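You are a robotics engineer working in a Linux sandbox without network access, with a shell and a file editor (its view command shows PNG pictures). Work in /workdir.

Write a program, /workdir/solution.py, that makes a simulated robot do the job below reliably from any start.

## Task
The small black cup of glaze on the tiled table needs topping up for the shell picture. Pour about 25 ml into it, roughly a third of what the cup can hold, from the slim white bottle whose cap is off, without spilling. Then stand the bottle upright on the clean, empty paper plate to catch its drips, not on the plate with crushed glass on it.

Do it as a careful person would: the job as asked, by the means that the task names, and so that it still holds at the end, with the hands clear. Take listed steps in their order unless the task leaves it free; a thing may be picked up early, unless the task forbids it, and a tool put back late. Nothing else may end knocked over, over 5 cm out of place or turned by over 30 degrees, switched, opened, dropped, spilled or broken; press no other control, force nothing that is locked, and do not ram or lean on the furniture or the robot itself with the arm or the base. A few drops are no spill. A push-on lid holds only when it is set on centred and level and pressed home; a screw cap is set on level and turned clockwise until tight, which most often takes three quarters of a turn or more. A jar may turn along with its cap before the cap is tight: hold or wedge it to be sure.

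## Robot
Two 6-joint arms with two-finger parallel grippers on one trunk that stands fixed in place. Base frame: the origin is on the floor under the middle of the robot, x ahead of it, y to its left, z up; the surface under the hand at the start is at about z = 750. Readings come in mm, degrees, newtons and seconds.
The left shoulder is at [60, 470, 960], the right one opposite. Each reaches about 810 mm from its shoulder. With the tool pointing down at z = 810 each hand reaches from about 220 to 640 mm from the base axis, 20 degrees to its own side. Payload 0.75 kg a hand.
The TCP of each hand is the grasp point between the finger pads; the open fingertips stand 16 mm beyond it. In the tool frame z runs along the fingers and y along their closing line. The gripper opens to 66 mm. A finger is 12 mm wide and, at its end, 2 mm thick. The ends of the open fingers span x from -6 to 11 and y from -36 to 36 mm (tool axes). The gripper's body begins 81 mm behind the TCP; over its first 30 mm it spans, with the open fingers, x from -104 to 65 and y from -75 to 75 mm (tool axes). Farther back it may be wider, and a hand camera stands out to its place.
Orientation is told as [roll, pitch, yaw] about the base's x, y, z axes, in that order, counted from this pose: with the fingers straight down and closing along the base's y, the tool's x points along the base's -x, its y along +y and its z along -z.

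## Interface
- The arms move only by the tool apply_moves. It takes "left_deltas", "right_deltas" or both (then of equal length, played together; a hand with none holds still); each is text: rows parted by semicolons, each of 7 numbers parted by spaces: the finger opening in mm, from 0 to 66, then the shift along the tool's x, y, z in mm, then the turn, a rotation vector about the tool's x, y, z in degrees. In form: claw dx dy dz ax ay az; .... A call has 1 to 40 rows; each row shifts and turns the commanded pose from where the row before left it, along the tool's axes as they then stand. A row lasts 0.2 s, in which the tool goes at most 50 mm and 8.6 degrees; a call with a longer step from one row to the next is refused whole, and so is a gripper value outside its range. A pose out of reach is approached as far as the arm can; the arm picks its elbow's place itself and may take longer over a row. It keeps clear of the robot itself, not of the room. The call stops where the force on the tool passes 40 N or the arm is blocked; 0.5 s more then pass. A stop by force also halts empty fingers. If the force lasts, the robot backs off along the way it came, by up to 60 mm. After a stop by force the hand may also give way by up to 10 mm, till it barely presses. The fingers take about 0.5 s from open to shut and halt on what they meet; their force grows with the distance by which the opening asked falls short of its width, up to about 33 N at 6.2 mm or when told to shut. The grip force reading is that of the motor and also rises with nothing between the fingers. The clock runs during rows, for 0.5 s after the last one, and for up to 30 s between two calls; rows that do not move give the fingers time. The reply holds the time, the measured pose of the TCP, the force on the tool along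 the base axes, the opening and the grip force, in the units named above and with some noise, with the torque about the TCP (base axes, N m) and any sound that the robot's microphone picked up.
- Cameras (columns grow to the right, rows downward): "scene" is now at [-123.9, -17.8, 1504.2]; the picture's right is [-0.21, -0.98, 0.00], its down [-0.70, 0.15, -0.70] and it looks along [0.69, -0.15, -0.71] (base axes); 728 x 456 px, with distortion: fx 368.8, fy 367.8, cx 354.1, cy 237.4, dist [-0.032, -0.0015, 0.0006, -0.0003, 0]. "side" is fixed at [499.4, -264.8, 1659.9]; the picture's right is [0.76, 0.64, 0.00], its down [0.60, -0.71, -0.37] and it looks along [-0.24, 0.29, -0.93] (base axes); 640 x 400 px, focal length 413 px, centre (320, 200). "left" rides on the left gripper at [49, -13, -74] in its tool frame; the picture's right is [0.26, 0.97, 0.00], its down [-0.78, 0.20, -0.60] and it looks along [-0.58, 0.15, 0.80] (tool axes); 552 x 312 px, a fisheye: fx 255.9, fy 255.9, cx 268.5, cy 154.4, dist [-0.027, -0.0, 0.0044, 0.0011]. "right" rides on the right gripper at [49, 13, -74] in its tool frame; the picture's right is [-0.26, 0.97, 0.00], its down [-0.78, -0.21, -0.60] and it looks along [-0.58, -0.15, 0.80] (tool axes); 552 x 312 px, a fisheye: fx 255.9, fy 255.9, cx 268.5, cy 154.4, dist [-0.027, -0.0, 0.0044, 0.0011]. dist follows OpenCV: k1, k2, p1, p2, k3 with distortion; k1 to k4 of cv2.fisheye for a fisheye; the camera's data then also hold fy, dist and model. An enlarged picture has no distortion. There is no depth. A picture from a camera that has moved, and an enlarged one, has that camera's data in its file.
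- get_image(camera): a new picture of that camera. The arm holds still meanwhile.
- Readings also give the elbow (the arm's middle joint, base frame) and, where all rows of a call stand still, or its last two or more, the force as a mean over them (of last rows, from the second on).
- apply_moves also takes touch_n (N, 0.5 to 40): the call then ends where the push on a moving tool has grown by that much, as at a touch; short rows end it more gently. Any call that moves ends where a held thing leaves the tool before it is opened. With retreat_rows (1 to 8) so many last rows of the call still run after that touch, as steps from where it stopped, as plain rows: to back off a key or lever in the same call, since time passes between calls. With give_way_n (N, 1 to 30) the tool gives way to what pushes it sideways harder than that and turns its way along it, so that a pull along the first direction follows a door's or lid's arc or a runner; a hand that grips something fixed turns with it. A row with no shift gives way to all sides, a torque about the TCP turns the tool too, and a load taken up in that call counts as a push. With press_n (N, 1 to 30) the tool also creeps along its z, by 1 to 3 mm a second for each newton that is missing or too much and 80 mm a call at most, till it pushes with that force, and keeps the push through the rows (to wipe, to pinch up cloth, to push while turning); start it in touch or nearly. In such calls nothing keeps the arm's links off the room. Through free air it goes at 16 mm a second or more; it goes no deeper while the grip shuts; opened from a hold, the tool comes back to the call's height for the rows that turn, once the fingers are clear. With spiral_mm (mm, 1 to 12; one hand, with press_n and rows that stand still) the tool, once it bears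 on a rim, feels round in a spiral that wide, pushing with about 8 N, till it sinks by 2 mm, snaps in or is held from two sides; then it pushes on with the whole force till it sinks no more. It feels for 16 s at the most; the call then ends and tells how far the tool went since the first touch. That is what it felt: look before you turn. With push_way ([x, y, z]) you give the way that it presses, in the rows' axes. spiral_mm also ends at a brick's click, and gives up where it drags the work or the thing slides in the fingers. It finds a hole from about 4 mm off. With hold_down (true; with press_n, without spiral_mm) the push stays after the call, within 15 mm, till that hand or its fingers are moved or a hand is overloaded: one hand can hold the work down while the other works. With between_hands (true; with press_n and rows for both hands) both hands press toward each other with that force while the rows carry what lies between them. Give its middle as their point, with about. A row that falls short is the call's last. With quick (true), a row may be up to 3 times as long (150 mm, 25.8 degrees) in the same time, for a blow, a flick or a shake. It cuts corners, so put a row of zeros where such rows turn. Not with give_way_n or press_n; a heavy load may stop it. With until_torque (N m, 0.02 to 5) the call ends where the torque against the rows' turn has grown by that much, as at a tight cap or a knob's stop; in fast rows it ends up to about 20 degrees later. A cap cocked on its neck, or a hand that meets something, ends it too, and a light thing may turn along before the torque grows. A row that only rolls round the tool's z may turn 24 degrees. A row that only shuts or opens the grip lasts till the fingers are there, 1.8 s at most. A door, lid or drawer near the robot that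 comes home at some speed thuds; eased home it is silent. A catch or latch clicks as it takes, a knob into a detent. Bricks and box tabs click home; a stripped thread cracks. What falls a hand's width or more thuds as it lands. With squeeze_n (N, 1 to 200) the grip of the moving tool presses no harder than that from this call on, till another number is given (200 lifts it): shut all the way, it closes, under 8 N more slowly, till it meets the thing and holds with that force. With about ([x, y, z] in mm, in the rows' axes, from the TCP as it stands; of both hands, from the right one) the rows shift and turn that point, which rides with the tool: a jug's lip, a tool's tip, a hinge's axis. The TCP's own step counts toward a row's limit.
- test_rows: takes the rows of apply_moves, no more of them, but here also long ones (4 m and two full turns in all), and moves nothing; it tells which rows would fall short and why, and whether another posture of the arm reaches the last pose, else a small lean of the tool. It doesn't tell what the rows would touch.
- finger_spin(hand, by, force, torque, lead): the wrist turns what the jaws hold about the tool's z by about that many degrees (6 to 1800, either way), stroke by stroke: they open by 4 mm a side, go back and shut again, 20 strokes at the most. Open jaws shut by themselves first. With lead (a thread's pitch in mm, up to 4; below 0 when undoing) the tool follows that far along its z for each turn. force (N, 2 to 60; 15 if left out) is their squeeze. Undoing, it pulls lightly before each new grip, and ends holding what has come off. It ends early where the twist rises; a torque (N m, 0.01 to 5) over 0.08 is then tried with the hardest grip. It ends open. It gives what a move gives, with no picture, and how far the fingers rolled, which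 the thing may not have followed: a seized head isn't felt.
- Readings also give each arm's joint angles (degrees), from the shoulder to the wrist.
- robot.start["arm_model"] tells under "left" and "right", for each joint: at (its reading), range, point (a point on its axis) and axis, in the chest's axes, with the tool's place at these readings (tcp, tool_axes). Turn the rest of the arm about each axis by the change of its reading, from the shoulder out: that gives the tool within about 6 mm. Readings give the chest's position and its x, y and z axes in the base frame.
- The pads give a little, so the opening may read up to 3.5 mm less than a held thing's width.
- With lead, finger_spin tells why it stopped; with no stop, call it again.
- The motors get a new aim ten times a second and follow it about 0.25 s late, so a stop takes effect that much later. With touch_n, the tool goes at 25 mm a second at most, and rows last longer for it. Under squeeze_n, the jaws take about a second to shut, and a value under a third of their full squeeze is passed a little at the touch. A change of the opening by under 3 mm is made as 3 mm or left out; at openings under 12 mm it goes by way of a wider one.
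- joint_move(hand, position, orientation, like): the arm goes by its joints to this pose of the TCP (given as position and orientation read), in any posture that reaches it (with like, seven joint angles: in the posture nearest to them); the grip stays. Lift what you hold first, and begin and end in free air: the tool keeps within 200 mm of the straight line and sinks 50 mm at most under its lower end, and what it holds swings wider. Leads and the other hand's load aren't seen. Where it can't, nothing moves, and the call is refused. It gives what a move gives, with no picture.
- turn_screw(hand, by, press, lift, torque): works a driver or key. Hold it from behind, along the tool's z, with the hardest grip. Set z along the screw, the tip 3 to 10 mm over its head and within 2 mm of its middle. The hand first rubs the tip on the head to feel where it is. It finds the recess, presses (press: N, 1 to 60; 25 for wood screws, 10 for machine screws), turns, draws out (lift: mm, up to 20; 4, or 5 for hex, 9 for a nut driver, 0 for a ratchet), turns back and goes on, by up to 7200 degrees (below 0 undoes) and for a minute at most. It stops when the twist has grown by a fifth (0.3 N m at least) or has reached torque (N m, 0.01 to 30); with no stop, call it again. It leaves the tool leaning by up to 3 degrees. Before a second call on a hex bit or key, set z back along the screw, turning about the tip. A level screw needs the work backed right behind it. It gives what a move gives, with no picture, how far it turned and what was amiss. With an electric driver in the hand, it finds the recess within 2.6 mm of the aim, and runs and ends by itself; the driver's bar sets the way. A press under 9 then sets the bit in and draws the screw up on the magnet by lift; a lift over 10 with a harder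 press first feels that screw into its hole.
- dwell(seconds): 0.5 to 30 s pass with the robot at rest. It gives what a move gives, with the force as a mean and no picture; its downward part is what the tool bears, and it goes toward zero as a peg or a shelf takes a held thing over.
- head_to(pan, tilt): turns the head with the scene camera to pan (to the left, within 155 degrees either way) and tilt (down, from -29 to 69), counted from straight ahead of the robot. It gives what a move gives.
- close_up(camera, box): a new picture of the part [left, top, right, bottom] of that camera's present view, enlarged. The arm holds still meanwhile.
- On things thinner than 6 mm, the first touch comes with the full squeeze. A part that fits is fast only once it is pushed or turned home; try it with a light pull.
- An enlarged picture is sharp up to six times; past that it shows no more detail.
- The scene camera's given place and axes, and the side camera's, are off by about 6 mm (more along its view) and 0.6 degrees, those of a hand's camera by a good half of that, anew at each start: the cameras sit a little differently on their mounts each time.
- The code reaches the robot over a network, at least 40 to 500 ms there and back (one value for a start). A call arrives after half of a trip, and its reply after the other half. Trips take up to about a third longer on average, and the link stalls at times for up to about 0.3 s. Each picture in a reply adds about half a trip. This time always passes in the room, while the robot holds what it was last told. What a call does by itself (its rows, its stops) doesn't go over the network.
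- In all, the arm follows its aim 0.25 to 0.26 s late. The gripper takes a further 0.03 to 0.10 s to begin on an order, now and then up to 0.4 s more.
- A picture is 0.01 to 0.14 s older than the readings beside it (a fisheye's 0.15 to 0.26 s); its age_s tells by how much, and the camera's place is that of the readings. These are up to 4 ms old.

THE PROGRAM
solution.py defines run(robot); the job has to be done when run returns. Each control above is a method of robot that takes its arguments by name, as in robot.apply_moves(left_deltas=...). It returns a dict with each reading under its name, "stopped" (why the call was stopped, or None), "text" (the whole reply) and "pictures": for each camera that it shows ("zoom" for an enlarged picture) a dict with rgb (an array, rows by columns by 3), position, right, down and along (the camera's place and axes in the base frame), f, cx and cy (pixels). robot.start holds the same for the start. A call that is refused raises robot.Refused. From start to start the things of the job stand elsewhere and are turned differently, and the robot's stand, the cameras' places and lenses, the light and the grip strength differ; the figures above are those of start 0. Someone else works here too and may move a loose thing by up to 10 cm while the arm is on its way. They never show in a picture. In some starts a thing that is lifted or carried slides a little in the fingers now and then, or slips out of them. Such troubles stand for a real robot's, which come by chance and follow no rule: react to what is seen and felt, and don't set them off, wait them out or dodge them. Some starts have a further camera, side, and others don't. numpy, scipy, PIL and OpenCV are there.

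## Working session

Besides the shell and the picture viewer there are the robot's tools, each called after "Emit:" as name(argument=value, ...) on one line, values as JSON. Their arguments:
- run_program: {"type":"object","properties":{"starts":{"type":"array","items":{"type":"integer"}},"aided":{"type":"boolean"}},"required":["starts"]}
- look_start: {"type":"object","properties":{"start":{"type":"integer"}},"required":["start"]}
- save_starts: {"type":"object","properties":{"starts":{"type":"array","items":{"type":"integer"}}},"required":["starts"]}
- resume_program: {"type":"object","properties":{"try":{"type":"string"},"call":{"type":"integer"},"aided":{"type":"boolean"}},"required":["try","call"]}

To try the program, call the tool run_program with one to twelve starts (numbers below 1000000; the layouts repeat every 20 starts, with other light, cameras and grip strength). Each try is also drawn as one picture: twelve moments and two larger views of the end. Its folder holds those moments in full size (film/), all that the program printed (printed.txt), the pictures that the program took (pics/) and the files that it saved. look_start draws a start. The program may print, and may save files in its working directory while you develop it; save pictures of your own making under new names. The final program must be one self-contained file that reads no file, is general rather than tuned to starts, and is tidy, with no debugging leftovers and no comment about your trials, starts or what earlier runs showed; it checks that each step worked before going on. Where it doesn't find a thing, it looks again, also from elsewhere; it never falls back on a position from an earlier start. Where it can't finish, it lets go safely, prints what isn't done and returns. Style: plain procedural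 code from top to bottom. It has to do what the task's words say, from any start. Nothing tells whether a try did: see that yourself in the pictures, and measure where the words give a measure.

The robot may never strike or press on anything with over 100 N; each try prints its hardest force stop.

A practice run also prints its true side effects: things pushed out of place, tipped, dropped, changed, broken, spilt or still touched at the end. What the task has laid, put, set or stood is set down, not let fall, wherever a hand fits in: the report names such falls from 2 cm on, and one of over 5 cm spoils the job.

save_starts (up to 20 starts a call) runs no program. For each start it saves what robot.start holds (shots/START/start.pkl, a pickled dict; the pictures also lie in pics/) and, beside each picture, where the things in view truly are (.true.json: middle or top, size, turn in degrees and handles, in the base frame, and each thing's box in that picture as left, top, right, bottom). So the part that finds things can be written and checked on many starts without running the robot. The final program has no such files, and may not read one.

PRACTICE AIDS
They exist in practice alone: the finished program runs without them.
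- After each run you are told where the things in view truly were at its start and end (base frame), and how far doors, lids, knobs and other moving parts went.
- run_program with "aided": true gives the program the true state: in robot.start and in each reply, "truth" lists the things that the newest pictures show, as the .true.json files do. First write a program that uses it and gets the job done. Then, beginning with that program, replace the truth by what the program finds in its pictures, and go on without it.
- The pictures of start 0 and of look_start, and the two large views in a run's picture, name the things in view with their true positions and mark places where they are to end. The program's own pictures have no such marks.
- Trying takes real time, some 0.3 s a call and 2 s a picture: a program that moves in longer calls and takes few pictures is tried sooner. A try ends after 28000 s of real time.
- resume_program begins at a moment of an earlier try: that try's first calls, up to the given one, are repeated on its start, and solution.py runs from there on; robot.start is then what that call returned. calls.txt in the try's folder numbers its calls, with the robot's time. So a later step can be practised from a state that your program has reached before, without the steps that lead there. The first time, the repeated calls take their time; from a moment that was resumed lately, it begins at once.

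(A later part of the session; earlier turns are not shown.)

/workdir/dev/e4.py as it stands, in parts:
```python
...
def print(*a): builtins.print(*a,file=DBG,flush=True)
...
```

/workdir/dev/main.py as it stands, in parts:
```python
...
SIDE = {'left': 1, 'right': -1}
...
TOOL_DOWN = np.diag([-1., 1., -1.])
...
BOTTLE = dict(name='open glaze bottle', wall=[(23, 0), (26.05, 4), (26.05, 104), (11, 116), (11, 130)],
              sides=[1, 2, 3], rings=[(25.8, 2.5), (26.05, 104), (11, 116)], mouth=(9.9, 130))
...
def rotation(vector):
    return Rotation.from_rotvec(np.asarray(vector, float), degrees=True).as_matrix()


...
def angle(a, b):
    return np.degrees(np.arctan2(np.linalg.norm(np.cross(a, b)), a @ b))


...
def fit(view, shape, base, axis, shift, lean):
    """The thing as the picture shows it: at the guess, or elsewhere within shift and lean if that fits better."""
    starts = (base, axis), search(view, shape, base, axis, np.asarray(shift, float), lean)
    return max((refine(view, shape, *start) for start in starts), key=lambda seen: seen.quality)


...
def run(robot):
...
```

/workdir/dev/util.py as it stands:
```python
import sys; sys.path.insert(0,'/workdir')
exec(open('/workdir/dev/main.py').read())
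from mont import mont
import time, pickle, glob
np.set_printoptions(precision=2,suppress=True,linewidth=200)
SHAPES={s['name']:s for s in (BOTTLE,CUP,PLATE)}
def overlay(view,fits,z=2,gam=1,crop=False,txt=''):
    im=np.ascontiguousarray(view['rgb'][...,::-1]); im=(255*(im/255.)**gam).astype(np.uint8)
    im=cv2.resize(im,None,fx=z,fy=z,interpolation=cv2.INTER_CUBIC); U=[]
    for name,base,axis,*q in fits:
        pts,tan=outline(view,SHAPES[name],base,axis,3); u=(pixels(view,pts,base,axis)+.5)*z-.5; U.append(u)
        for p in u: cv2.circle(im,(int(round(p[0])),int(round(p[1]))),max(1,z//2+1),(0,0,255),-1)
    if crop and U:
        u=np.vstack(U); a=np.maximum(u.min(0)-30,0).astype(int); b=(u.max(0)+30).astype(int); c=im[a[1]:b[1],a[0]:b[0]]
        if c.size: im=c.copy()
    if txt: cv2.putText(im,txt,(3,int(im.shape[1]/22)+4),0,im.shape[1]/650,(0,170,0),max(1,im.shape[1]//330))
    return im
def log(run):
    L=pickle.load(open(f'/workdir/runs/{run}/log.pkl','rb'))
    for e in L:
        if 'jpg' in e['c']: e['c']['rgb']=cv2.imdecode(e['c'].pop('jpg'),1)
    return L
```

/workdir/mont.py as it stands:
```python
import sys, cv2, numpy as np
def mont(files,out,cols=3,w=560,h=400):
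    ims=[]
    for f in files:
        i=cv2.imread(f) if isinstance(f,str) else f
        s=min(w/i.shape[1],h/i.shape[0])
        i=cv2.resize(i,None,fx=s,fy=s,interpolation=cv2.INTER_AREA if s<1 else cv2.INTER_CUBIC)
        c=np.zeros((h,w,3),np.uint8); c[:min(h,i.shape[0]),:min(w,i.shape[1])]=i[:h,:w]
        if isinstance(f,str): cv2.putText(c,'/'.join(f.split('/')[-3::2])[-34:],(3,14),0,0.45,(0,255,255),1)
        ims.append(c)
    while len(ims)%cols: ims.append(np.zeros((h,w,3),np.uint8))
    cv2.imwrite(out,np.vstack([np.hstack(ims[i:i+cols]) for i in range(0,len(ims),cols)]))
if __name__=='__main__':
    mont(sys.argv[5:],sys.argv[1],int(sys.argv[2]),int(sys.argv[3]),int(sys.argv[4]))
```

```bash
cd /workdir && awk '$1>290 && $1<490' runs/017_start124/dbg.txt | grep -v "fit #" | cut -c1-170 | awk '$1<335 || $1>395' | sed 's/ q \[.*\] F/ F/' | head -90
```

```text
 292.2   move right [402.6 213.1 931.6] lag [ 1.7  0.6 38.4] [ 2.9 -1.3 -0.1] F [ -8.7 -10.   -4.7] w 46.0 24.6
 299.7   move right [ 449.5 -440.1  958. ] lag [ 0.5  0.1 12. ] [ 0.4 -1.8 -0.3] F [13.8  0.9 -7. ] w 45.6 23.3
 301.1   move left [ 329.2  449.7 1056.4] lag [0.8 0.3 3.6] [ 1.1 -0.6  0.1] F [ 4.  -0.4  0.3] w 66.0 0.1
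 301.1 >> stand_on_plate
 301.1 >> find clean paper plate
 301.1 >> hover_over 
 301.1 >> pass_to_free_hand 
 301.1 >> withdraw
 307.0   move right [ 448.4 -440.1  957.7] lag [ 1.6  0.1 12.3] [ 0.3 -1.7 -0.3] F [ 9.   0.6 -6.6] w 45.6 22.6
 308.4   move right [ 448.3 -440.1  957.8] lag [ 1.7  0.1 12.2] [ 0.3 -1.7 -0.3] F [ 8.9 -0.2 -6.4] w 45.6 23.1
 308.4 >> find black cup
 308.4 >> put_on_table 
 314.4   move right [ 449.3 -441.6  960. ] lag [0.7 1.6 5. ] [ 0.2 -0.7  0.3] F [ 2.3 -1.9  3.3] w 45.6 22.8
 324.7   move right [553.8  75.2 948.4] lag [ 0.4  3.1 16.6] [ 1.2 -1.2  0.3] F [-17.4 -12.2   2.5] w 44.7 20.8
 329.5   move right [553.4  77.  859.9] lag [ 0.8  1.3 13.8] [ 1.1 -0.6 -0. ] F [-5.4 -5.3  5.6] w 43.9 24.3
 329.5 >> lower_until_it_stands
 331.4   move right [553.6  77.2 857.8] lag [ 0.6  1.1 11.9] [ 0.9 -0.6 -0.1] F [-1.6 -2.   3.9] w 43.9 23.9
 333.1   move right [553.   77.3 853.2] lag [ 1.2  1.  12.5] [ 0.9 -0.6 -0.1] F [-1.1 -2.5  4.3] w 43.9 23.7
 334.9   move right [553.   77.1 850. ] lag [ 1.2  1.2 11.7] [ 0.9 -0.5 -0. ] F [-0.4 -1.7  4.7] w 43.9 24.2
 399.0   move left [566.5  80.8 850.1] lag [ 3.3 -4.3 33.7] [-1.7 -2.4 -0.2] F [ 13.8  -8.6 -13.1] w 47.9 25.2
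 399.0   GRIP [ 1.1  0.  -3.5] pitch 20.7 firm True
 402.0   move left [567.1  79.9 884.7] lag [ 2.7 -3.4 34.7] [-1.8 -2.6 -0.1] F [  9.4  -6.6 -12.1] w 47.9 24.8
 402.0   GRIP [ 1.   0.  -3.5] pitch 20.6 firm True
 405.3 STOP stopped in row 5 (left hand): the held thing left the tool; the commanded pose is now the measured one
 405.3 >> back_off
 407.5   move left [568.3  80.1 920.2] lag [-0.2 -0.2 -0.1] [ 0.1 -0.  -0.1] F [ 2.1 -1.5  1.4] w 66.0 0.0
 410.7   move left [525.8 128.1 959.1] lag [-0.3  1.5 10.7] [-0.5 -0.9  0.1] F [13.  -9.9 -6.2] w 66.0 0.1
 410.7 >> withdraw
 412.0   move left [527.1 130.6 960. ] lag [-1.6 -1.  10. ] [-0.2 -1.1 -0. ] F [12.9 -6.3 -6.1] w 66.0 0.1
 416.2   move left [452.  438.7 966.4] lag [-2.   1.3  3.6] [ 1.1 -0.4  0.3] F [14.1  0.8 -3.5] w 66.0 0.0
 417.5   move right [ 331.1 -449.6 1055. ] lag [-1.1 -0.4  5. ] [ 0.1 -1.1  0.2] F [-1.5 -0.8 -2.5] w 65.8 0.0
 417.5 >> pick_up
 417.5 >> hover_behind
 417.5 >> find open glaze bottle
 425.9   move left [512.7 141.5 970.4] lag [ 2.7 -2.8 -5.4] [0.6 0.3 0.1] F [-9.3  8.1  1.6] w 66.0 0.0
 425.9 >> find open glaze bottle
 431.2   move left [513.4 140.8 971. ] lag [ 1.9 -2.1 -6. ] [0.6 0.3 0. ] F [-5.9  5.1  2.9] w 66.0 0.0
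 431.2 >> reach_for 
 433.7   move left [517.2 138.6 904.5] lag [-1.9  0.1 -9.3] [ 0.7  0.5 -0.1] F [ 2.8 -0.9  6.4] w 66.0 0.1
 437.9   move left [529.5 121.4 866.7] lag [ 0.4 -1.4 -5.3] [ 0.1 -0.1 -0. ] F [-7.6  6.   6. ] w 66.0 0.1
 440.8   move left [540.4 108.  861.4] lag [ 1.  -0.4 -5.4] [0.2 0.  0. ] F [-11.8   8.5   6.2] w 66.0 0.1
 443.4   move left [550.1  98.9 856.1] lag [ 0.8 -1.  -5.4] [0.1 0.2 0.1] F [-12.5   8.6   6. ] w 66.0 0.0
 446.5   move left [570.9  73.3 845.9] lag [ 0.3 -1.  -6.4] [ 0.3  0.  -0.1] F [-13.1  10.3   4.6] w 66.0 0.1
 449.1   move left [570.   72.1 845.1] lag [ 0.3 -0.7 -6.6] [0.2 0.1 0.2] F [-11.9   8.2   5.4] w 66.0 0.1
 451.0   move left [570.1  71.6 845.2] lag [ 0.2 -0.2 -6.7] [0.1 0.2 0.3] F [-10.    6.8   5.9] w 48.0 24.4
 451.0   GRIP [3.4 0.  1. ] pitch 13.2 firm True
 451.0   USUAL [ 4.7 -6.4  0. ] [-4.4 -3.8  0. ]
 455.9   move left [568.3  73.1 858.7] lag [ 2.  -1.7 18.7] [-0.8 -1.2  0.4] F [ 13.6  -8.6 -12.6] w 48.0 24.3
 455.9   GRIP [3.4 0.  1. ] pitch 13.2 firm False
 458.5   move right [ 330.8 -449.7 1055.1] lag [-0.8 -0.3  4.9] [ 0.2 -1.3  0.2] F [-0.3 -0.5  0.7] w 65.8 0.0
 458.5 >> put_on_table 
 460.2   move left [569.5  72.7 862.5] lag [ 0.8 -1.3  0. ] [-0.2 -0.3  0.3] F [-0.2  0.2  2.5] w 48.0 24.6
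 460.2 >> lower_until_it_stands
 462.1   move left [569.6  72.4 862.4] lag [ 0.7 -1.  -3.9] [-0.1 -0.1  0.3] F [-5.8  3.7  5.3] w 48.0 24.6
 464.1   move left [568.6  72.7 860.5] lag [ 1.7 -1.3  8.9] [-0.4 -0.6  0.4] F [ 2.1 -1.9 -5.9] w 48.0 24.8
 464.1   DOWN True None None
 464.1 >> back_off
 466.7   move left [568.2  72.5 860.6] lag [ 2.1 -1.1  8.8] [-0.3 -0.9  0.4] F [ 3.  -2.5 -5.7] w 66.0 0.0
 469.9   move left [526.8 120.7 906.8] lag [ 1.1  1.6 10.5] [-0.6 -1.2  0.4] F [12.  -9.7 -8.3] w 66.0 0.0
 469.9 >> withdraw
 471.8   move left [526.2 125.4 954.6] lag [ 1.7 -3.1 15.4] [-0.7 -1.5  0.1] F [-0.9  2.2 -9.4] w 66.0 0.0
 476.2   move left [451.9 439.8 967.3] lag [-1.9  0.2  2.7] [ 0.9 -0.5  0.4] F [12.6  2.9 -6.3] w 66.0 0.1
 477.5   move right [ 330.8 -449.7 1055. ] lag [-0.8 -0.3  5. ] [ 0.2 -1.3  0.2] F [-1.4  0.7  0.4] w 65.8 0.1
 477.5 >> pick_up
 477.5 >> hover_behind
 477.5 >> find open glaze bottle
 485.6   move left [508.8 143.1 970.2] lag [ 2.9 -3.3 -5.2] [0.5 0.1 0.1] F [-12.7   7.3   0.8] w 66.0 0.1
 485.6 >> find open glaze bottle
```

```bash
cd /workdir && awk '$1>430 && $1<457' runs/017_start124/dbg.txt | grep "fit #" | cut -c1-170; cat > /tmp/v.py <<'EOF'
exec(open('/workdir/dev/util.py').read())
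L=log('017_start124')
E=[e for e in L if e['cam']=='left' and 443<e['t']<457]+[e for e in L if e['cam']=='left' and 398<e['t']<400]
ims=[overlay(e['c'],[max(e['fits'],key=lambda f:f[3])],z=1,txt='%.0f %.2f'%(e['t'],max(f[3] for f in e['fits']))) for e in E][:6]
cv2.imwrite('/workdir/pics/a.png',np.vstack([np.hstack(ims[i:i+3]) for i in range(0,6,3)]))
EOF
python /tmp/v.py
```

```text
 433.7   fit #133 left bottle q 0.37 [568.6  75.7 821.4] tilt 1.5
 437.9   fit #134 left bottle q 0.47 [568.6  76.1 820.5] tilt 1.2
 440.8   fit #135 left bottle q 0.44 [568.4  76.1 820. ] tilt 1.3
 443.4   fit #136 left bottle q 0.45 [568.2  75.8 819.8] tilt 1.2
 446.5   fit #137 left bottle q 0.45 [567.8  75.  818.8] tilt 1.3
 451.0   fit #138 left bottle q 0.26 [567.9  72.5 820.7] tilt 6.3
 451.0   fit #138 left bottle q 0.26 [564.6  73.9 818.6] tilt 6.6
 451.0   fit #138 left bottle q 0.21 [570.2  71.5 807.3] tilt 3.4
 451.0   fit #139 scene bottle q 0.44 [565.5  64.2 824.1] tilt 1.7
 455.9   fit #140 left bottle q 0.25 [561.7  76.  831.9] tilt 8.5
 455.9   fit #140 left bottle q 0.25 [561.7  75.9 832. ] tilt 8.5
 455.9   fit #140 left bottle q 0.20 [558.5  77.4 825.5] tilt 14.7Traceback (most recent call last):
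  File "/tmp/v.py", line 5, in <module>
    cv2.imwrite('/workdir/pics/a.png',np.vstack([np.hstack(ims[i:i+3]) for i in range(0,6,3)]))
                                      ~~~~~~~~~^^^^^^^^^^^^^^^^^^^^^^^^^^^^^^^^^^^^^^^^^^^^^^^
    return _nx.concatenate(arrs, 0, dtype=dtype, casting=casting)
           ~~~~~~~~~~~~~~~^^^^^^^^^^^^^^^^^^^^^^^^^^^^^^^^^^^^^^^
ValueError: all the input array dimensions except for the concatenation axis must match exactly, but along dimension 1, the array at index 0 has size 1656 and the array at index 1 has size 1104
```

View /workdir/pics/a.png

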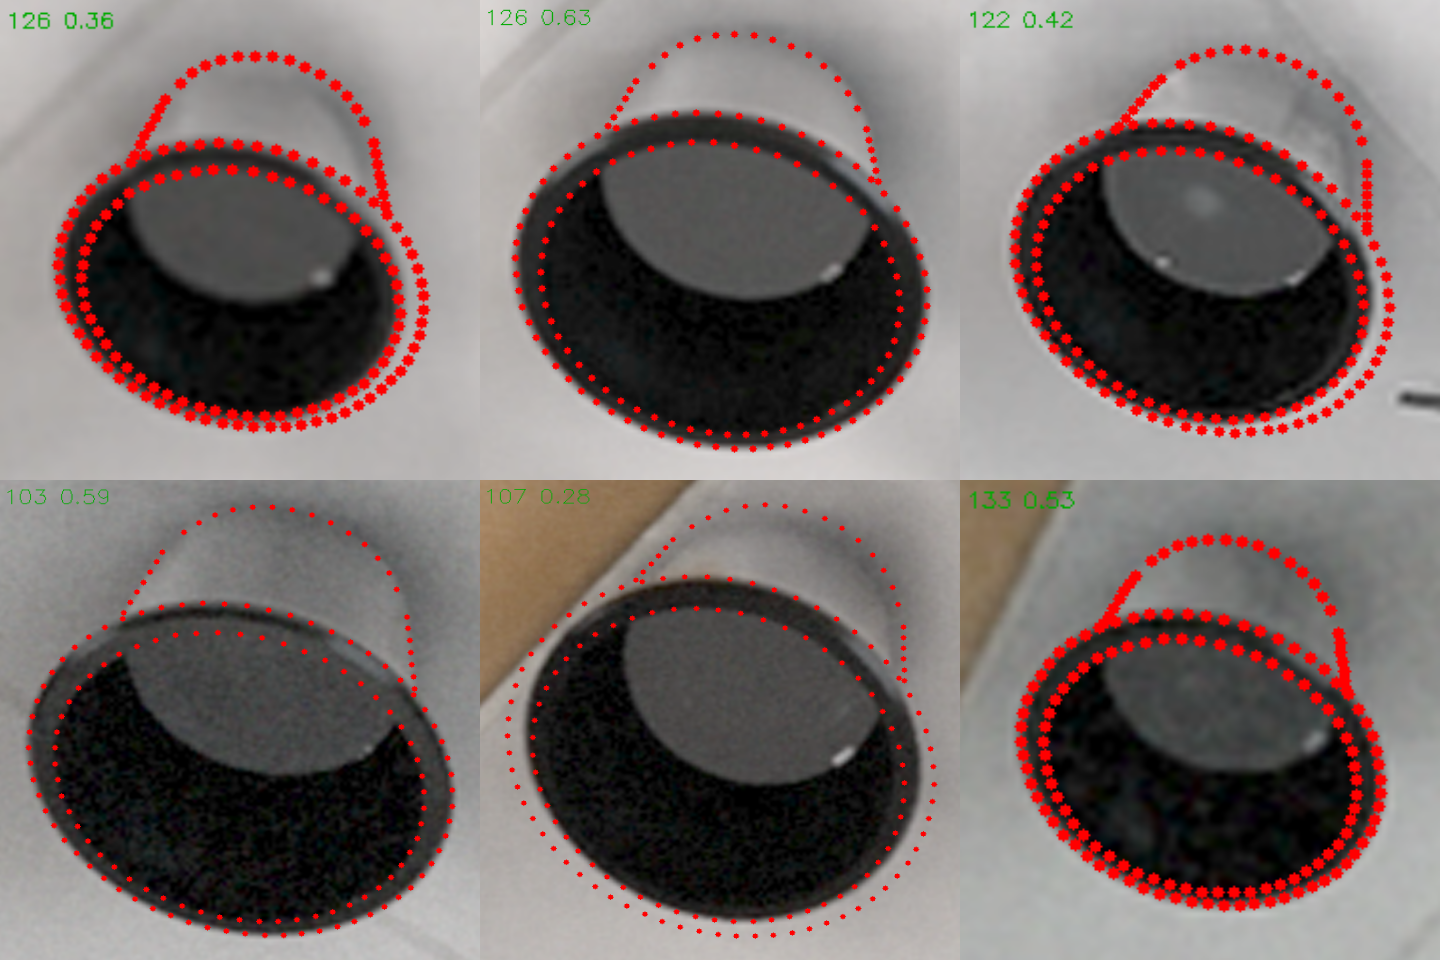

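```bash
cd /workdir && sed -i 's/443<e/440<e/' /tmp/v.py && python /tmp/v.py
```

```text
(no output)
```

View /workdir/pics/a.png

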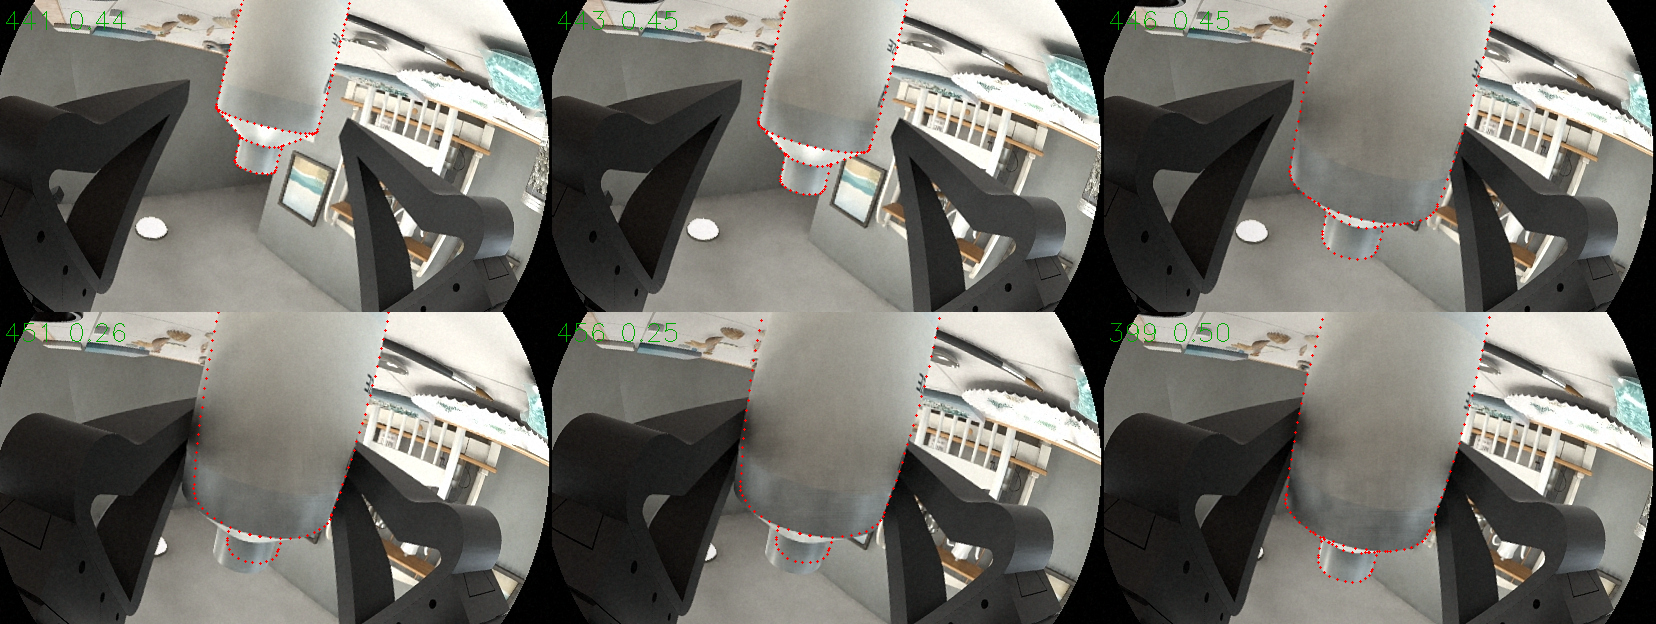

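```bash
cd /workdir && cat > dev/handtest.py <<'EOF'
exec(open('/workdir/dev/util.py').read())
from multiprocessing import Pool
import zlib
def A(view,base,axis):
    fits=[]
    for slide in (0,12,24):
        fits.append(fit(view,BOTTLE,base-slide*axis,axis,12,12))
        if fits[-1].quality>0.4: break
    return max(fits,key=lambda s:s.quality)
def B(view,base,axis):
    best=A(view,base,axis)
    for _ in range(2):
        if best.quality>0.4: break
        best=fit(view,BOTTLE,best.base,best.axis,6,7)
    return best
def C(view,base,axis):
    best=A(view,base,axis)
    return fit(view,BOTTLE,best.base,best.axis,6,7)
def job(run):
    cv2.setNumThreads(1)
    L=log(run); out=[]
    rnd=np.random.default_rng(zlib.crc32(run.encode()))
    E=[e for e in L if 'note_grip' in e['where'] and e['fits']]
    for e in E[:1]+E[3::8]+[e for e in E if max(f[3] for f in e['fits'])<0.36][:3]:
        v=e['c']; f=max(e['fits'],key=lambda f:f[3]); h=e['cam']
        if e['read'][h+'_gripper_width']<40: continue
        R=Rotation.from_euler('xyz',e['read'][h+'_orientation'],degrees=True).as_matrix()@TOOL_DOWN
        ref=max([fit(v,BOTTLE,f[1],f[2],s,s) for s in (3,6,9)],key=lambda s:s.quality)
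        for k in range(2):
            ax=R@rotation([0,rnd.uniform(-5,5),0])@R.T@ref.axis
            w=ref.base+86*ref.axis+rnd.uniform(0,15)*ax+R@[0,rnd.uniform(-3,3),rnd.uniform(-5,5)]
            row=[run,e['t'],ref.quality]
            for m in (A,B,C):
                s=m(v,w-86*ax,ax); row+=[np.linalg.norm(s.base+86*s.axis-ref.base-86*ref.axis),angle(s.axis,ref.axis),s.quality]
            out.append(row)
    return out
runs=[r.split('/')[-1] for r in sorted(glob.glob('/workdir/runs/01[567]*'))]
with Pool(2) as p: R=sum(p.map(job,runs),[])
X=np.array([r[2:] for r in R]); print(len(X),'ref q',np.percentile(X[:,0],[0,5,50]))
for i,n in enumerate('ABC'):
    x=X[:,1+3*i:4+3*i]; bad=(x[:,0]>2.5)|(x[:,1]>2.5); print(n,'bad',bad.sum(),'\n',np.c_[X[bad,0],x[bad]])
EOF
OMP_NUM_THREADS=1 timeout 575 python dev/handtest.py
```

```text
multiprocessing.pool.RemoteTraceback: 
"""
Traceback (most recent call last):
  File "/workdir/dev/handtest.py", line 26, in job
    if e['read'][h+'_gripper_width']<40: continue
       ~~~~~~~~~^^^^^^^^^^^^^^^^^^^^
KeyError: 'right_gripper_width'
"""

The above exception was the direct cause of the following exception:

Traceback (most recent call last):
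  File "/workdir/dev/handtest.py", line 38, in <module>
    with Pool(2) as p: R=sum(p.map(job,runs),[])
                             ~~~~~^^^^^^^^^^
KeyError: 'right_gripper_width'
```

```bash
cd /workdir && python - <<'EOF'
s=open('dev/handtest.py').read()
s=s.replace("        if e['read'][h+'_gripper_width']<40: continue\n","        if f[3]<0.2: continue\n")
i=s.index("        R=Rotation"); j=s.index("\n",i)
s=s[:i]+"        g=SIDE[h]; R=Rotation.from_matrix(np.array([v['right'],v['down'],v['along']]).T@np.array([[.26*g,.97,0],[-.78,.205*g,-.6],[-.58,.15*g,.8]])).as_matrix()"+s[j:]
open('dev/handtest.py','w').write(s)
EOF
OMP_NUM_THREADS=1 timeout 575 python dev/handtest.py
```

```text
188 ref q [0.26 0.4  0.47]
A bad 7 
 [[0.43 2.86 1.07 0.3 ]
 [0.42 3.73 1.7  0.33]
 [0.42 3.7  1.6  0.33]
 [0.47 3.99 1.28 0.33]
 [0.32 3.58 0.65 0.43]
 [0.32 3.57 0.66 0.42]
 [0.42 4.22 0.22 0.28]]
B bad 5 
 [[0.31 4.21 1.14 0.41]
 [0.31 4.22 1.15 0.41]
 [0.32 3.58 0.65 0.43]
 [0.32 3.57 0.66 0.42]
 [0.42 4.25 0.15 0.28]]
C bad 4 
 [[0.31 4.21 1.14 0.41]
 [0.32 3.59 0.66 0.43]
 [0.32 3.59 0.66 0.43]
 [0.42 4.2  0.17 0.28]]
```

```bash
cd /workdir && sed -n 1,330p dev/main.py
```

```text
"""Pour about 25 ml of glaze into the black cup, then stand the bottle on the clean paper plate.

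Things are found by fitting their outlines to the pictures. The arm's readings are only a first
guess of where the hand is, so the grasp, the aim over the cup and the set-down are all steered by
what the cameras see, and the amount is read from the level of the glaze in the cup. One hand
works; the other lends its camera. Lengths are in mm, angles in degrees, places in the base frame.
"""
from types import SimpleNamespace

import cv2
import numpy as np
from scipy.spatial.transform import Rotation

WANTED_ML, NEAR_ENOUGH_ML = 25, 1.5
TABLE_Z = 750
UP = np.array([0., 0., 1.])

SIDE = {'left': 1, 'right': -1}
SHOULDER = {hand: np.array([60., 470. * side, 960.]) for hand, side in SIDE.items()}
HAND_CAMERA = {hand: np.array([49., -13. * side, -74.]) for hand, side in SIDE.items()}
TOOL_DOWN = np.diag([-1., 1., -1.])
UPPER_ARM, FOREARM, WRIST_TO_TCP, ELBOW_OFFSET_DEG, SHOULDER_LIMIT_DEG = 305.9, 300., 200., 11.3, 70.

# Round things: the wall as (radius, height) points, the wall pieces whose sides show as edges, and
# the circles that show as edges.
BOTTLE = dict(name='open glaze bottle', wall=[(23, 0), (26.05, 4), (26.05, 104), (11, 116), (11, 130)],
              sides=[1, 2, 3], rings=[(25.8, 2.5), (26.05, 104), (11, 116)], mouth=(9.9, 130))
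CUP = dict(name='black cup', wall=[(19.8, 0), (26.7, 40), (31.2, 41.5), (31.2, 44)],
           sides=[0], rings=[(19.6, 1.5), (31.2, 42.8)], mouth=(27.2, 44))
PLATE = dict(name='clean paper plate', wall=[(82, 0), (115, 16)], sides=[], rings=[], mouth=(115, 16))
CUP_FLOOR_RADIUS, CUP_TAPER = 19.2, 0.183
PLATE_ROOM = 52                    # how far off the plate's middle the bottle still stands flat

GRIP_HEIGHT = 86                   # the bottle's waist: the point of its axis that lies between the fingers
HIGHEST_GRIP = 97                  # any higher, and the fingers are about to lose it at its shoulder
BODY_GAP, NECK_GAP = 40, 12        # the least gap between shut fingers that hold the bottle's body, or its neck
GRIP_PITCH, POUR_PITCH = 20, 25    # how far the fingers point down from the level
LEAST_SWING = 12                   # the hand points this far off the arm's line, so the wrist stays bent
STAND_OFF = 100                    # the open hand comes down this far behind the bottle
CARRY_Z = TABLE_Z + 205

FIRST_TILT, DIP_TILT, MOST_TILT = 34, 8, 105
PORTION_ML = 7                     # the most that one dip is meant to pour
RUN_OFF = 0.55                     # the share of the glaze that could run out which does so in one dip


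class GiveUp(Exception):
    """The job cannot be finished."""


class Slipped(Exception):
    """The fingers have closed further: the bottle has slid to its neck or out of them."""


# ---------------------------------------------------------------- geometry

def unit(v):
    return v / np.linalg.norm(v, axis=-1, keepdims=True)


def rotation(vector):
    return Rotation.from_rotvec(np.asarray(vector, float), degrees=True).as_matrix()


def turn_vector(matrix):
    return Rotation.from_matrix(matrix).as_rotvec(degrees=True)


def angle(a, b):
    return np.degrees(np.arctan2(np.linalg.norm(np.cross(a, b)), a @ b))


def align(a, b):
    """The smallest rotation that turns direction a into direction b."""
    return rotation(unit(np.cross(a, b) + 1e-12) * angle(a, b))


def tool_frame(heading, pitch):
    """Tool axes for fingers that point along a heading and pitch down from the level."""
    return rotation([0, 0, heading]) @ rotation([0, pitch - 90, 0]) @ TOOL_DOWN


def bearing(hand, point):
    x, y, _ = point - SHOULDER[hand]
    return np.degrees(np.arctan2(y, x))


def level_frame(hand, point, pitch=GRIP_PITCH):
    """Tool axes for holding an upright bottle at a point, the more from the side the nearer that is."""
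    swing = np.interp(np.linalg.norm((point - SHOULDER[hand])[:2]), [320, 440], [30, LEAST_SWING])
    return tool_frame(bearing(hand, point) - SIDE[hand] * swing, pitch)


def arm_angles(hand, position, frame):
    """Shoulder tilt and forearm tilt from the vertical for a pose, or None if it is too far."""
    wrist = position - WRIST_TO_TCP * frame[:, 2] - SHOULDER[hand]
    span = np.linalg.norm(wrist)
    if span > UPPER_ARM + FOREARM - 4:
        return None
    at_shoulder = np.degrees(np.arccos((UPPER_ARM**2 + span**2 - FOREARM**2) / (2 * UPPER_ARM * span)))
    at_wrist = np.degrees(np.arccos((FOREARM**2 + span**2 - UPPER_ARM**2) / (2 * FOREARM * span)))
    return angle(UP, wrist) - at_shoulder - ELBOW_OFFSET_DEG, angle(UP, wrist) + at_wrist


def in_reach(hand, position, frame):
    angles = arm_angles(hand, position, frame)
    return angles is not None and angles[0] < SHOULDER_LIMIT_DEG - 1.5


# ---------------------------------------------------------------- fitting outlines to pictures

def project(view, points):
    local = (points - view['position']) @ np.array([view['right'], view['down'], view['along']]).T
    x, y = local[..., 0] / local[..., 2], local[..., 1] / local[..., 2]
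    k = view.get('dist')
    if view.get('model') == 'fisheye':
        off_axis = np.hypot(local[..., 0], local[..., 1]) + 1e-9
        t = np.arctan2(off_axis, local[..., 2])
        t = t * (1 + k[0] * t**2 + k[1] * t**4 + k[2] * t**6 + k[3] * t**8)
        x, y = local[..., 0] * t / off_axis, local[..., 1] * t / off_axis
    elif k is not None:
        r2 = x * x + y * y
        gain = 1 + k[0] * r2 + k[1] * r2**2 + k[4] * r2**3
        x, y = (x * gain + 2 * k[2] * x * y + k[3] * (r2 + 2 * x * x),
                y * gain + 2 * k[3] * x * y + k[2] * (r2 + 2 * y * y))
    return np.stack([view['f'] * x + view['cx'], view.get('fy', view['f']) * y + view['cy']], -1)


def pixels_per_mm(view, point):
    return view['f'] / np.linalg.norm(point - view['position'])


def facing(view, base, axis):
    """A round thing's own axes, as rows: x toward the camera, z along its axis."""
    to_eye = view['position'] - base
    x = unit(to_eye - axis * np.sum(to_eye * axis, -1, keepdims=True))
    return np.stack([x, np.cross(axis, x), axis + 0 * x], -2)


def pixels(view, points, base, axis):
    """Where points given in a thing's own axes show in the picture."""
    return project(view, base[..., None, :] + points @ facing(view, base, axis))


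def circle(radius, height, count):
    a = (np.arange(count) + 0.5) * 2 * np.pi / count
    return np.c_[radius * np.cos(a), radius * np.sin(a), height + 0 * a], np.c_[-np.sin(a), np.cos(a), 0 * a]


def outline(view, shape, base, axis, gap):
    """Points and tangents, in the thing's own axes, of those of its edges that the camera sees."""
    eye = facing(view, base, axis) @ (view['position'] - base)
    wall = np.array(shape['wall'], float)
    pieces = []
    for i in shape['sides']:
        (r0, h0), (r1, h1) = wall[i:i + 2]
        c = (r0 + (r1 - r0) * (eye[2] - h0) / (h1 - h0)) / eye[0]
        if abs(c) < 0.9:
            count = max(2, int(np.hypot(r1 - r0, h1 - h0) / gap))
            t = (np.arange(count)[:, None] + 0.5) / count
            for side in (-1, 1):
                a, b = [np.array([r * c, side * r * np.sqrt(1 - c * c), h]) for r, h in wall[i:i + 2]]
                pieces.append((a + t * (b - a), unit(b - a) + 0 * t))
    top = shape['mouth'] if eye[2] > wall[-1, 1] else wall[-1]
    pieces += [circle(r, h, int(2 * np.pi * r / gap)) for r, h in [*shape['rings'], top]]
    points, tangents = map(np.vstack, zip(*pieces))
    rays = points[:, None] + unit(eye - points)[:, None] * np.arange(2., 80, 2)[:, None]
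    hidden = np.hypot(rays[..., 0], rays[..., 1]) < np.interp(rays[..., 2], wall[:, 1], wall[:, 0], 0, 0) - 0.3
    return points[~hidden.any(1)], tangents[~hidden.any(1)]


def edge_pixels(view, points, tangents, base, axis):
    """Pixels of edge points and the edges' normals there."""
    at = pixels(view, points, base, axis)
    along = unit(pixels(view, points + 0.2 * tangents, base, axis) - at)
    return at, along[..., ::-1] * [1, -1]


def tones(view):
    """The picture with its colour differences smoothed and strengthened."""
    image = view['rgb'].astype(np.float32)
    grey = image.mean(2, keepdims=True)
    return grey + 1.5 * cv2.GaussianBlur(image - grey, (0, 0), 1.0)


def sample(image, at):
    values = cv2.remap(image, at.reshape(len(at), -1, 2).astype(np.float32), None, cv2.INTER_LINEAR,
                       borderMode=cv2.BORDER_REPLICATE)
    return values.reshape(at.shape[:-1] + image.shape[2:])


def edge_maps(view, scale):
    """For twelve directions, how cleanly an edge runs that way at each pixel, whatever its contrast."""
    image = cv2.resize(tones(view), None, fx=scale, fy=scale, interpolation=cv2.INTER_AREA)
    image = cv2.GaussianBlur(image, (0, 0), 0.7)
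    gx, gy = cv2.Scharr(image, -1, 1, 0) / 32, cv2.Scharr(image, -1, 0, 1) / 32
    strength = np.sqrt((gx * gx + gy * gy).mean(2))
    noise = max(0.3, 1.2 * np.percentile(strength, 30))
    y, x = np.mgrid[-4:5, -4:5]
    maps = []
    for a in np.arange(12) * np.pi / 12:
        c, s = float(np.cos(a)), float(np.sin(a))
        stroke = np.exp(-(x * c + y * s)**2 / 0.5 - (y * c - x * s)**2 / 8)
        stroke /= stroke.sum()
        across = np.sqrt((cv2.filter2D(gx * c + gy * s, -1, stroke)**2).mean(2))
        maps.append((across / (cv2.filter2D(strength, -1, stroke) + noise))**3)
    return maps


def match(view, maps, scale, slack, edges, bases, axes):
    """How well the edges match the picture, within slack pixels, for each of many places."""
    disc = cv2.getStructuringElement(cv2.MORPH_ELLIPSE, (2 * slack + 1, 2 * slack + 1))
    maps = np.array([cv2.GaussianBlur(cv2.dilate(m, disc), (0, 0), 0.3 + 0.4 * slack) for m in maps])
    scores = []
    for i in range(0, len(bases), 4000):
        at, normals = edge_pixels(view, *edges, bases[i:i + 4000], axes[i:i + 4000])
        way = np.round(np.arctan2(normals[..., 1], normals[..., 0]) * 12 / np.pi).astype(int) % 12
        x, y = np.floor((at + 0.5) * scale).astype(int).transpose(2, 0, 1)
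        shown = (x >= 0) & (x < maps.shape[2]) & (y >= 0) & (y < maps.shape[1])
        scores.append(np.where(shown, maps[way, y * shown, x * shown], 0.15).mean(1))
    return np.concatenate(scores)


def search(view, shape, base, axis, shift, lean):
    """The best matching place within shift and lean of a guess, found from coarse to fine."""
    random = np.random.default_rng(0)
    half = shape['wall'][-1][1] / 2
    middles, axes = (base + half * axis)[None], axis[None]
    scale = min(1, 0.9 / pixels_per_mm(view, middles[0]))
    maps, edges = edge_maps(view, scale), outline(view, shape, base, axis, 5)
    tries = 30000 if np.max(shift) > 15 else 5000
    for slack, spread, count in ((2, 1, tries), (1, 0.2, tries // 3), (0, 0.07, tries // 4), (0, 0.03, tries // 6)):
        parent = random.integers(len(middles), size=count)
        steps = random.uniform(-spread, spread, (2, count, 3))
        middles = np.vstack([middles, middles[parent] + steps[0] * shift])
        axes = np.vstack([axes, unit(axes[parent] + steps[1] * np.radians(lean))])
        best = np.argsort(-match(view, maps, scale, slack, edges, middles - half * axes, axes))[:40]
        middles, axes = middles[best], axes[best]
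    return middles[0] - half * axes[0], axes[0]


def nearest_edges(image, at, normals, reach):
    """For each pixel, the distance along its normal to a nearby edge, and a weight for that edge."""
    offsets = np.arange(-reach - 1, reach + 1.01, 0.5)
    tangents = normals[:, ::-1] * [1, -1]
    profiles = sample(image, at[:, None, None] + offsets[:, None, None] * normals[:, None, None]
                      + np.arange(-3., 4)[:, None] * tangents[:, None, None]).mean(2)
    slope = np.sqrt(((profiles[:, 2:] - profiles[:, :-2])**2).mean(2))
    inner, offsets = slope[:, 1:-1], offsets[2:-2]
    peaks = (inner >= slope[:, 2:]) & (inner > slope[:, :-2])
    best = (peaks * inner / (inner + 2.5) * np.exp(-0.5 * (offsets / reach)**2)).argmax(1)
    before, peak, after = (slope[np.arange(len(at)), best + i] for i in range(3))
    distance = offsets[best] + np.clip(0.25 * (before - after) / (before - 2 * peak + after - 1e-6), -0.25, 0.25)
    shown = (at > 2).all(1) & (at < np.array(image.shape[1::-1]) - 3).all(1)
    return distance, peaks.any(1) * shown * peak**2 / (peak**2 + 1.5**2)


def refine(view, shape, base, axis):
    """Pull a nearly right outline onto the picture's edges; quality is the share of it that fits."""
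    half = shape['wall'][-1][1] / 2
    middle, sideways = base + half * axis, facing(view, base, axis)[:2]
    image = cv2.GaussianBlur(tones(view), (0, 0), 0.8)

    def placed(change):
        leaned = unit(axis + 0.1 * change[3:] @ sideways)
        return middle + 15 * change[:3] - half * leaned, leaned

    change = np.zeros(5)
    for reach in np.array([2.5, 2, 1.5, 1.2, 1, 1, 1]) * pixels_per_mm(view, middle):
        points, tangents = outline(view, shape, *placed(change), 2)
        at, normals = edge_pixels(view, points, tangents, *placed(change))
        distance, weight = nearest_edges(image, at, normals, max(2, round(reach)))
        slopes = np.stack([np.sum((pixels(view, points, *placed(change + 1e-3 * e)) - at) * normals, 1) * 1e3
                           for e in np.eye(5)], 1)
        step = np.zeros(5)
        for _ in range(6):
            trust = weight / (1 + ((distance - slopes @ step) / max(0.5, 0.25 * reach))**2)**2
            step = np.linalg.solve(slopes.T @ (slopes * trust[:, None]) + np.eye(5),
                                   slopes.T @ (trust * distance) - change)
        change = change + step
    base, axis = placed(change)
    return SimpleNamespace(view=view, base=base, axis=axis, quality=trust.mean())


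def fit(view, shape, base, axis, shift, lean):
    """The thing as the picture shows it: at the guess, or elsewhere within shift and lean if that fits better."""
    starts = (base, axis), search(view, shape, base, axis, np.asarray(shift, float), lean)
    return max((refine(view, shape, *start) for start in starts), key=lambda seen: seen.quality)


def fit_cup(view, base, axis, shift, lean):
    """Like fit, and tried farther off too, since an outline that is too near takes the rim's edges for each other."""
    seen = fit(view, CUP, base, axis, shift, lean)
    ray = seen.base + CUP['mouth'][1] * seen.axis - view['position']
    farther = [refine(view, CUP, seen.base + share * ray, seen.axis) for share in (0.07, 0.14)]
    return max(seen, *farther, key=lambda seen: seen.quality)


def brightness(seen, points):
    grey = cv2.GaussianBlur(seen.view['rgb'].astype(np.float32).mean(2), (0, 0), 1.0)
    return sample(grey, pixels(seen.view, points, seen.base, seen.axis))


def is_bare(seen, radius):
    """Whether the surface within a radius of a place is evenly light, with nothing lying on it."""
    floor = brightness(seen, np.vstack([circle(r, 0, r)[0] for r in range(4, radius, 4)]))
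    specks = np.mean(abs(floor / np.median(floor) - 1) > 0.2)
    return np.median(floor) > 0.7 * np.percentile(seen.view['rgb'], 70) and specks < 0.02


def looks_right(shape, seen):
    """A black inside for the cup, an open mouth on a white shoulder for the bottle, a bare floor for the plate."""
    table = np.percentile(seen.view['rgb'], 70)
    if shape is CUP:
        wall = circle(26.3, 40, 36)[0]
        return seen.quality > 0.28 and np.median(brightness(seen, wall[wall[:, 0] < -8])) < 0.25 * table
    if shape is BOTTLE:
        shoulder = np.median(brightness(seen, circle(20, 109, 36)[0]))
        mouth = brightness(seen, circle(6, 130, 12)[0]).min()
        return seen.quality > 0.25 and shoulder > 0.7 * table and mouth < 0.6 * shoulder
    return seen.quality > 0.15 and is_bare(seen, 76)


def glaze_ml(cup):
    """The glaze in the cup, from where its surface meets the black wall; None if that doesn't show."""
    grey = np.log(cv2.GaussianBlur(cup.view['rgb'].astype(np.float32).mean(2), (0, 0), 0.9) + 8)
    eye = facing(cup.view, cup.base, cup.axis) @ (cup.view['position'] - cup.base)
    rim_radius, rim_height = CUP['mouth']
    heights = np.arange(2, rim_height - 3, 0.1)
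    radii = CUP_FLOOR_RADIUS + CUP_TAPER * heights
```

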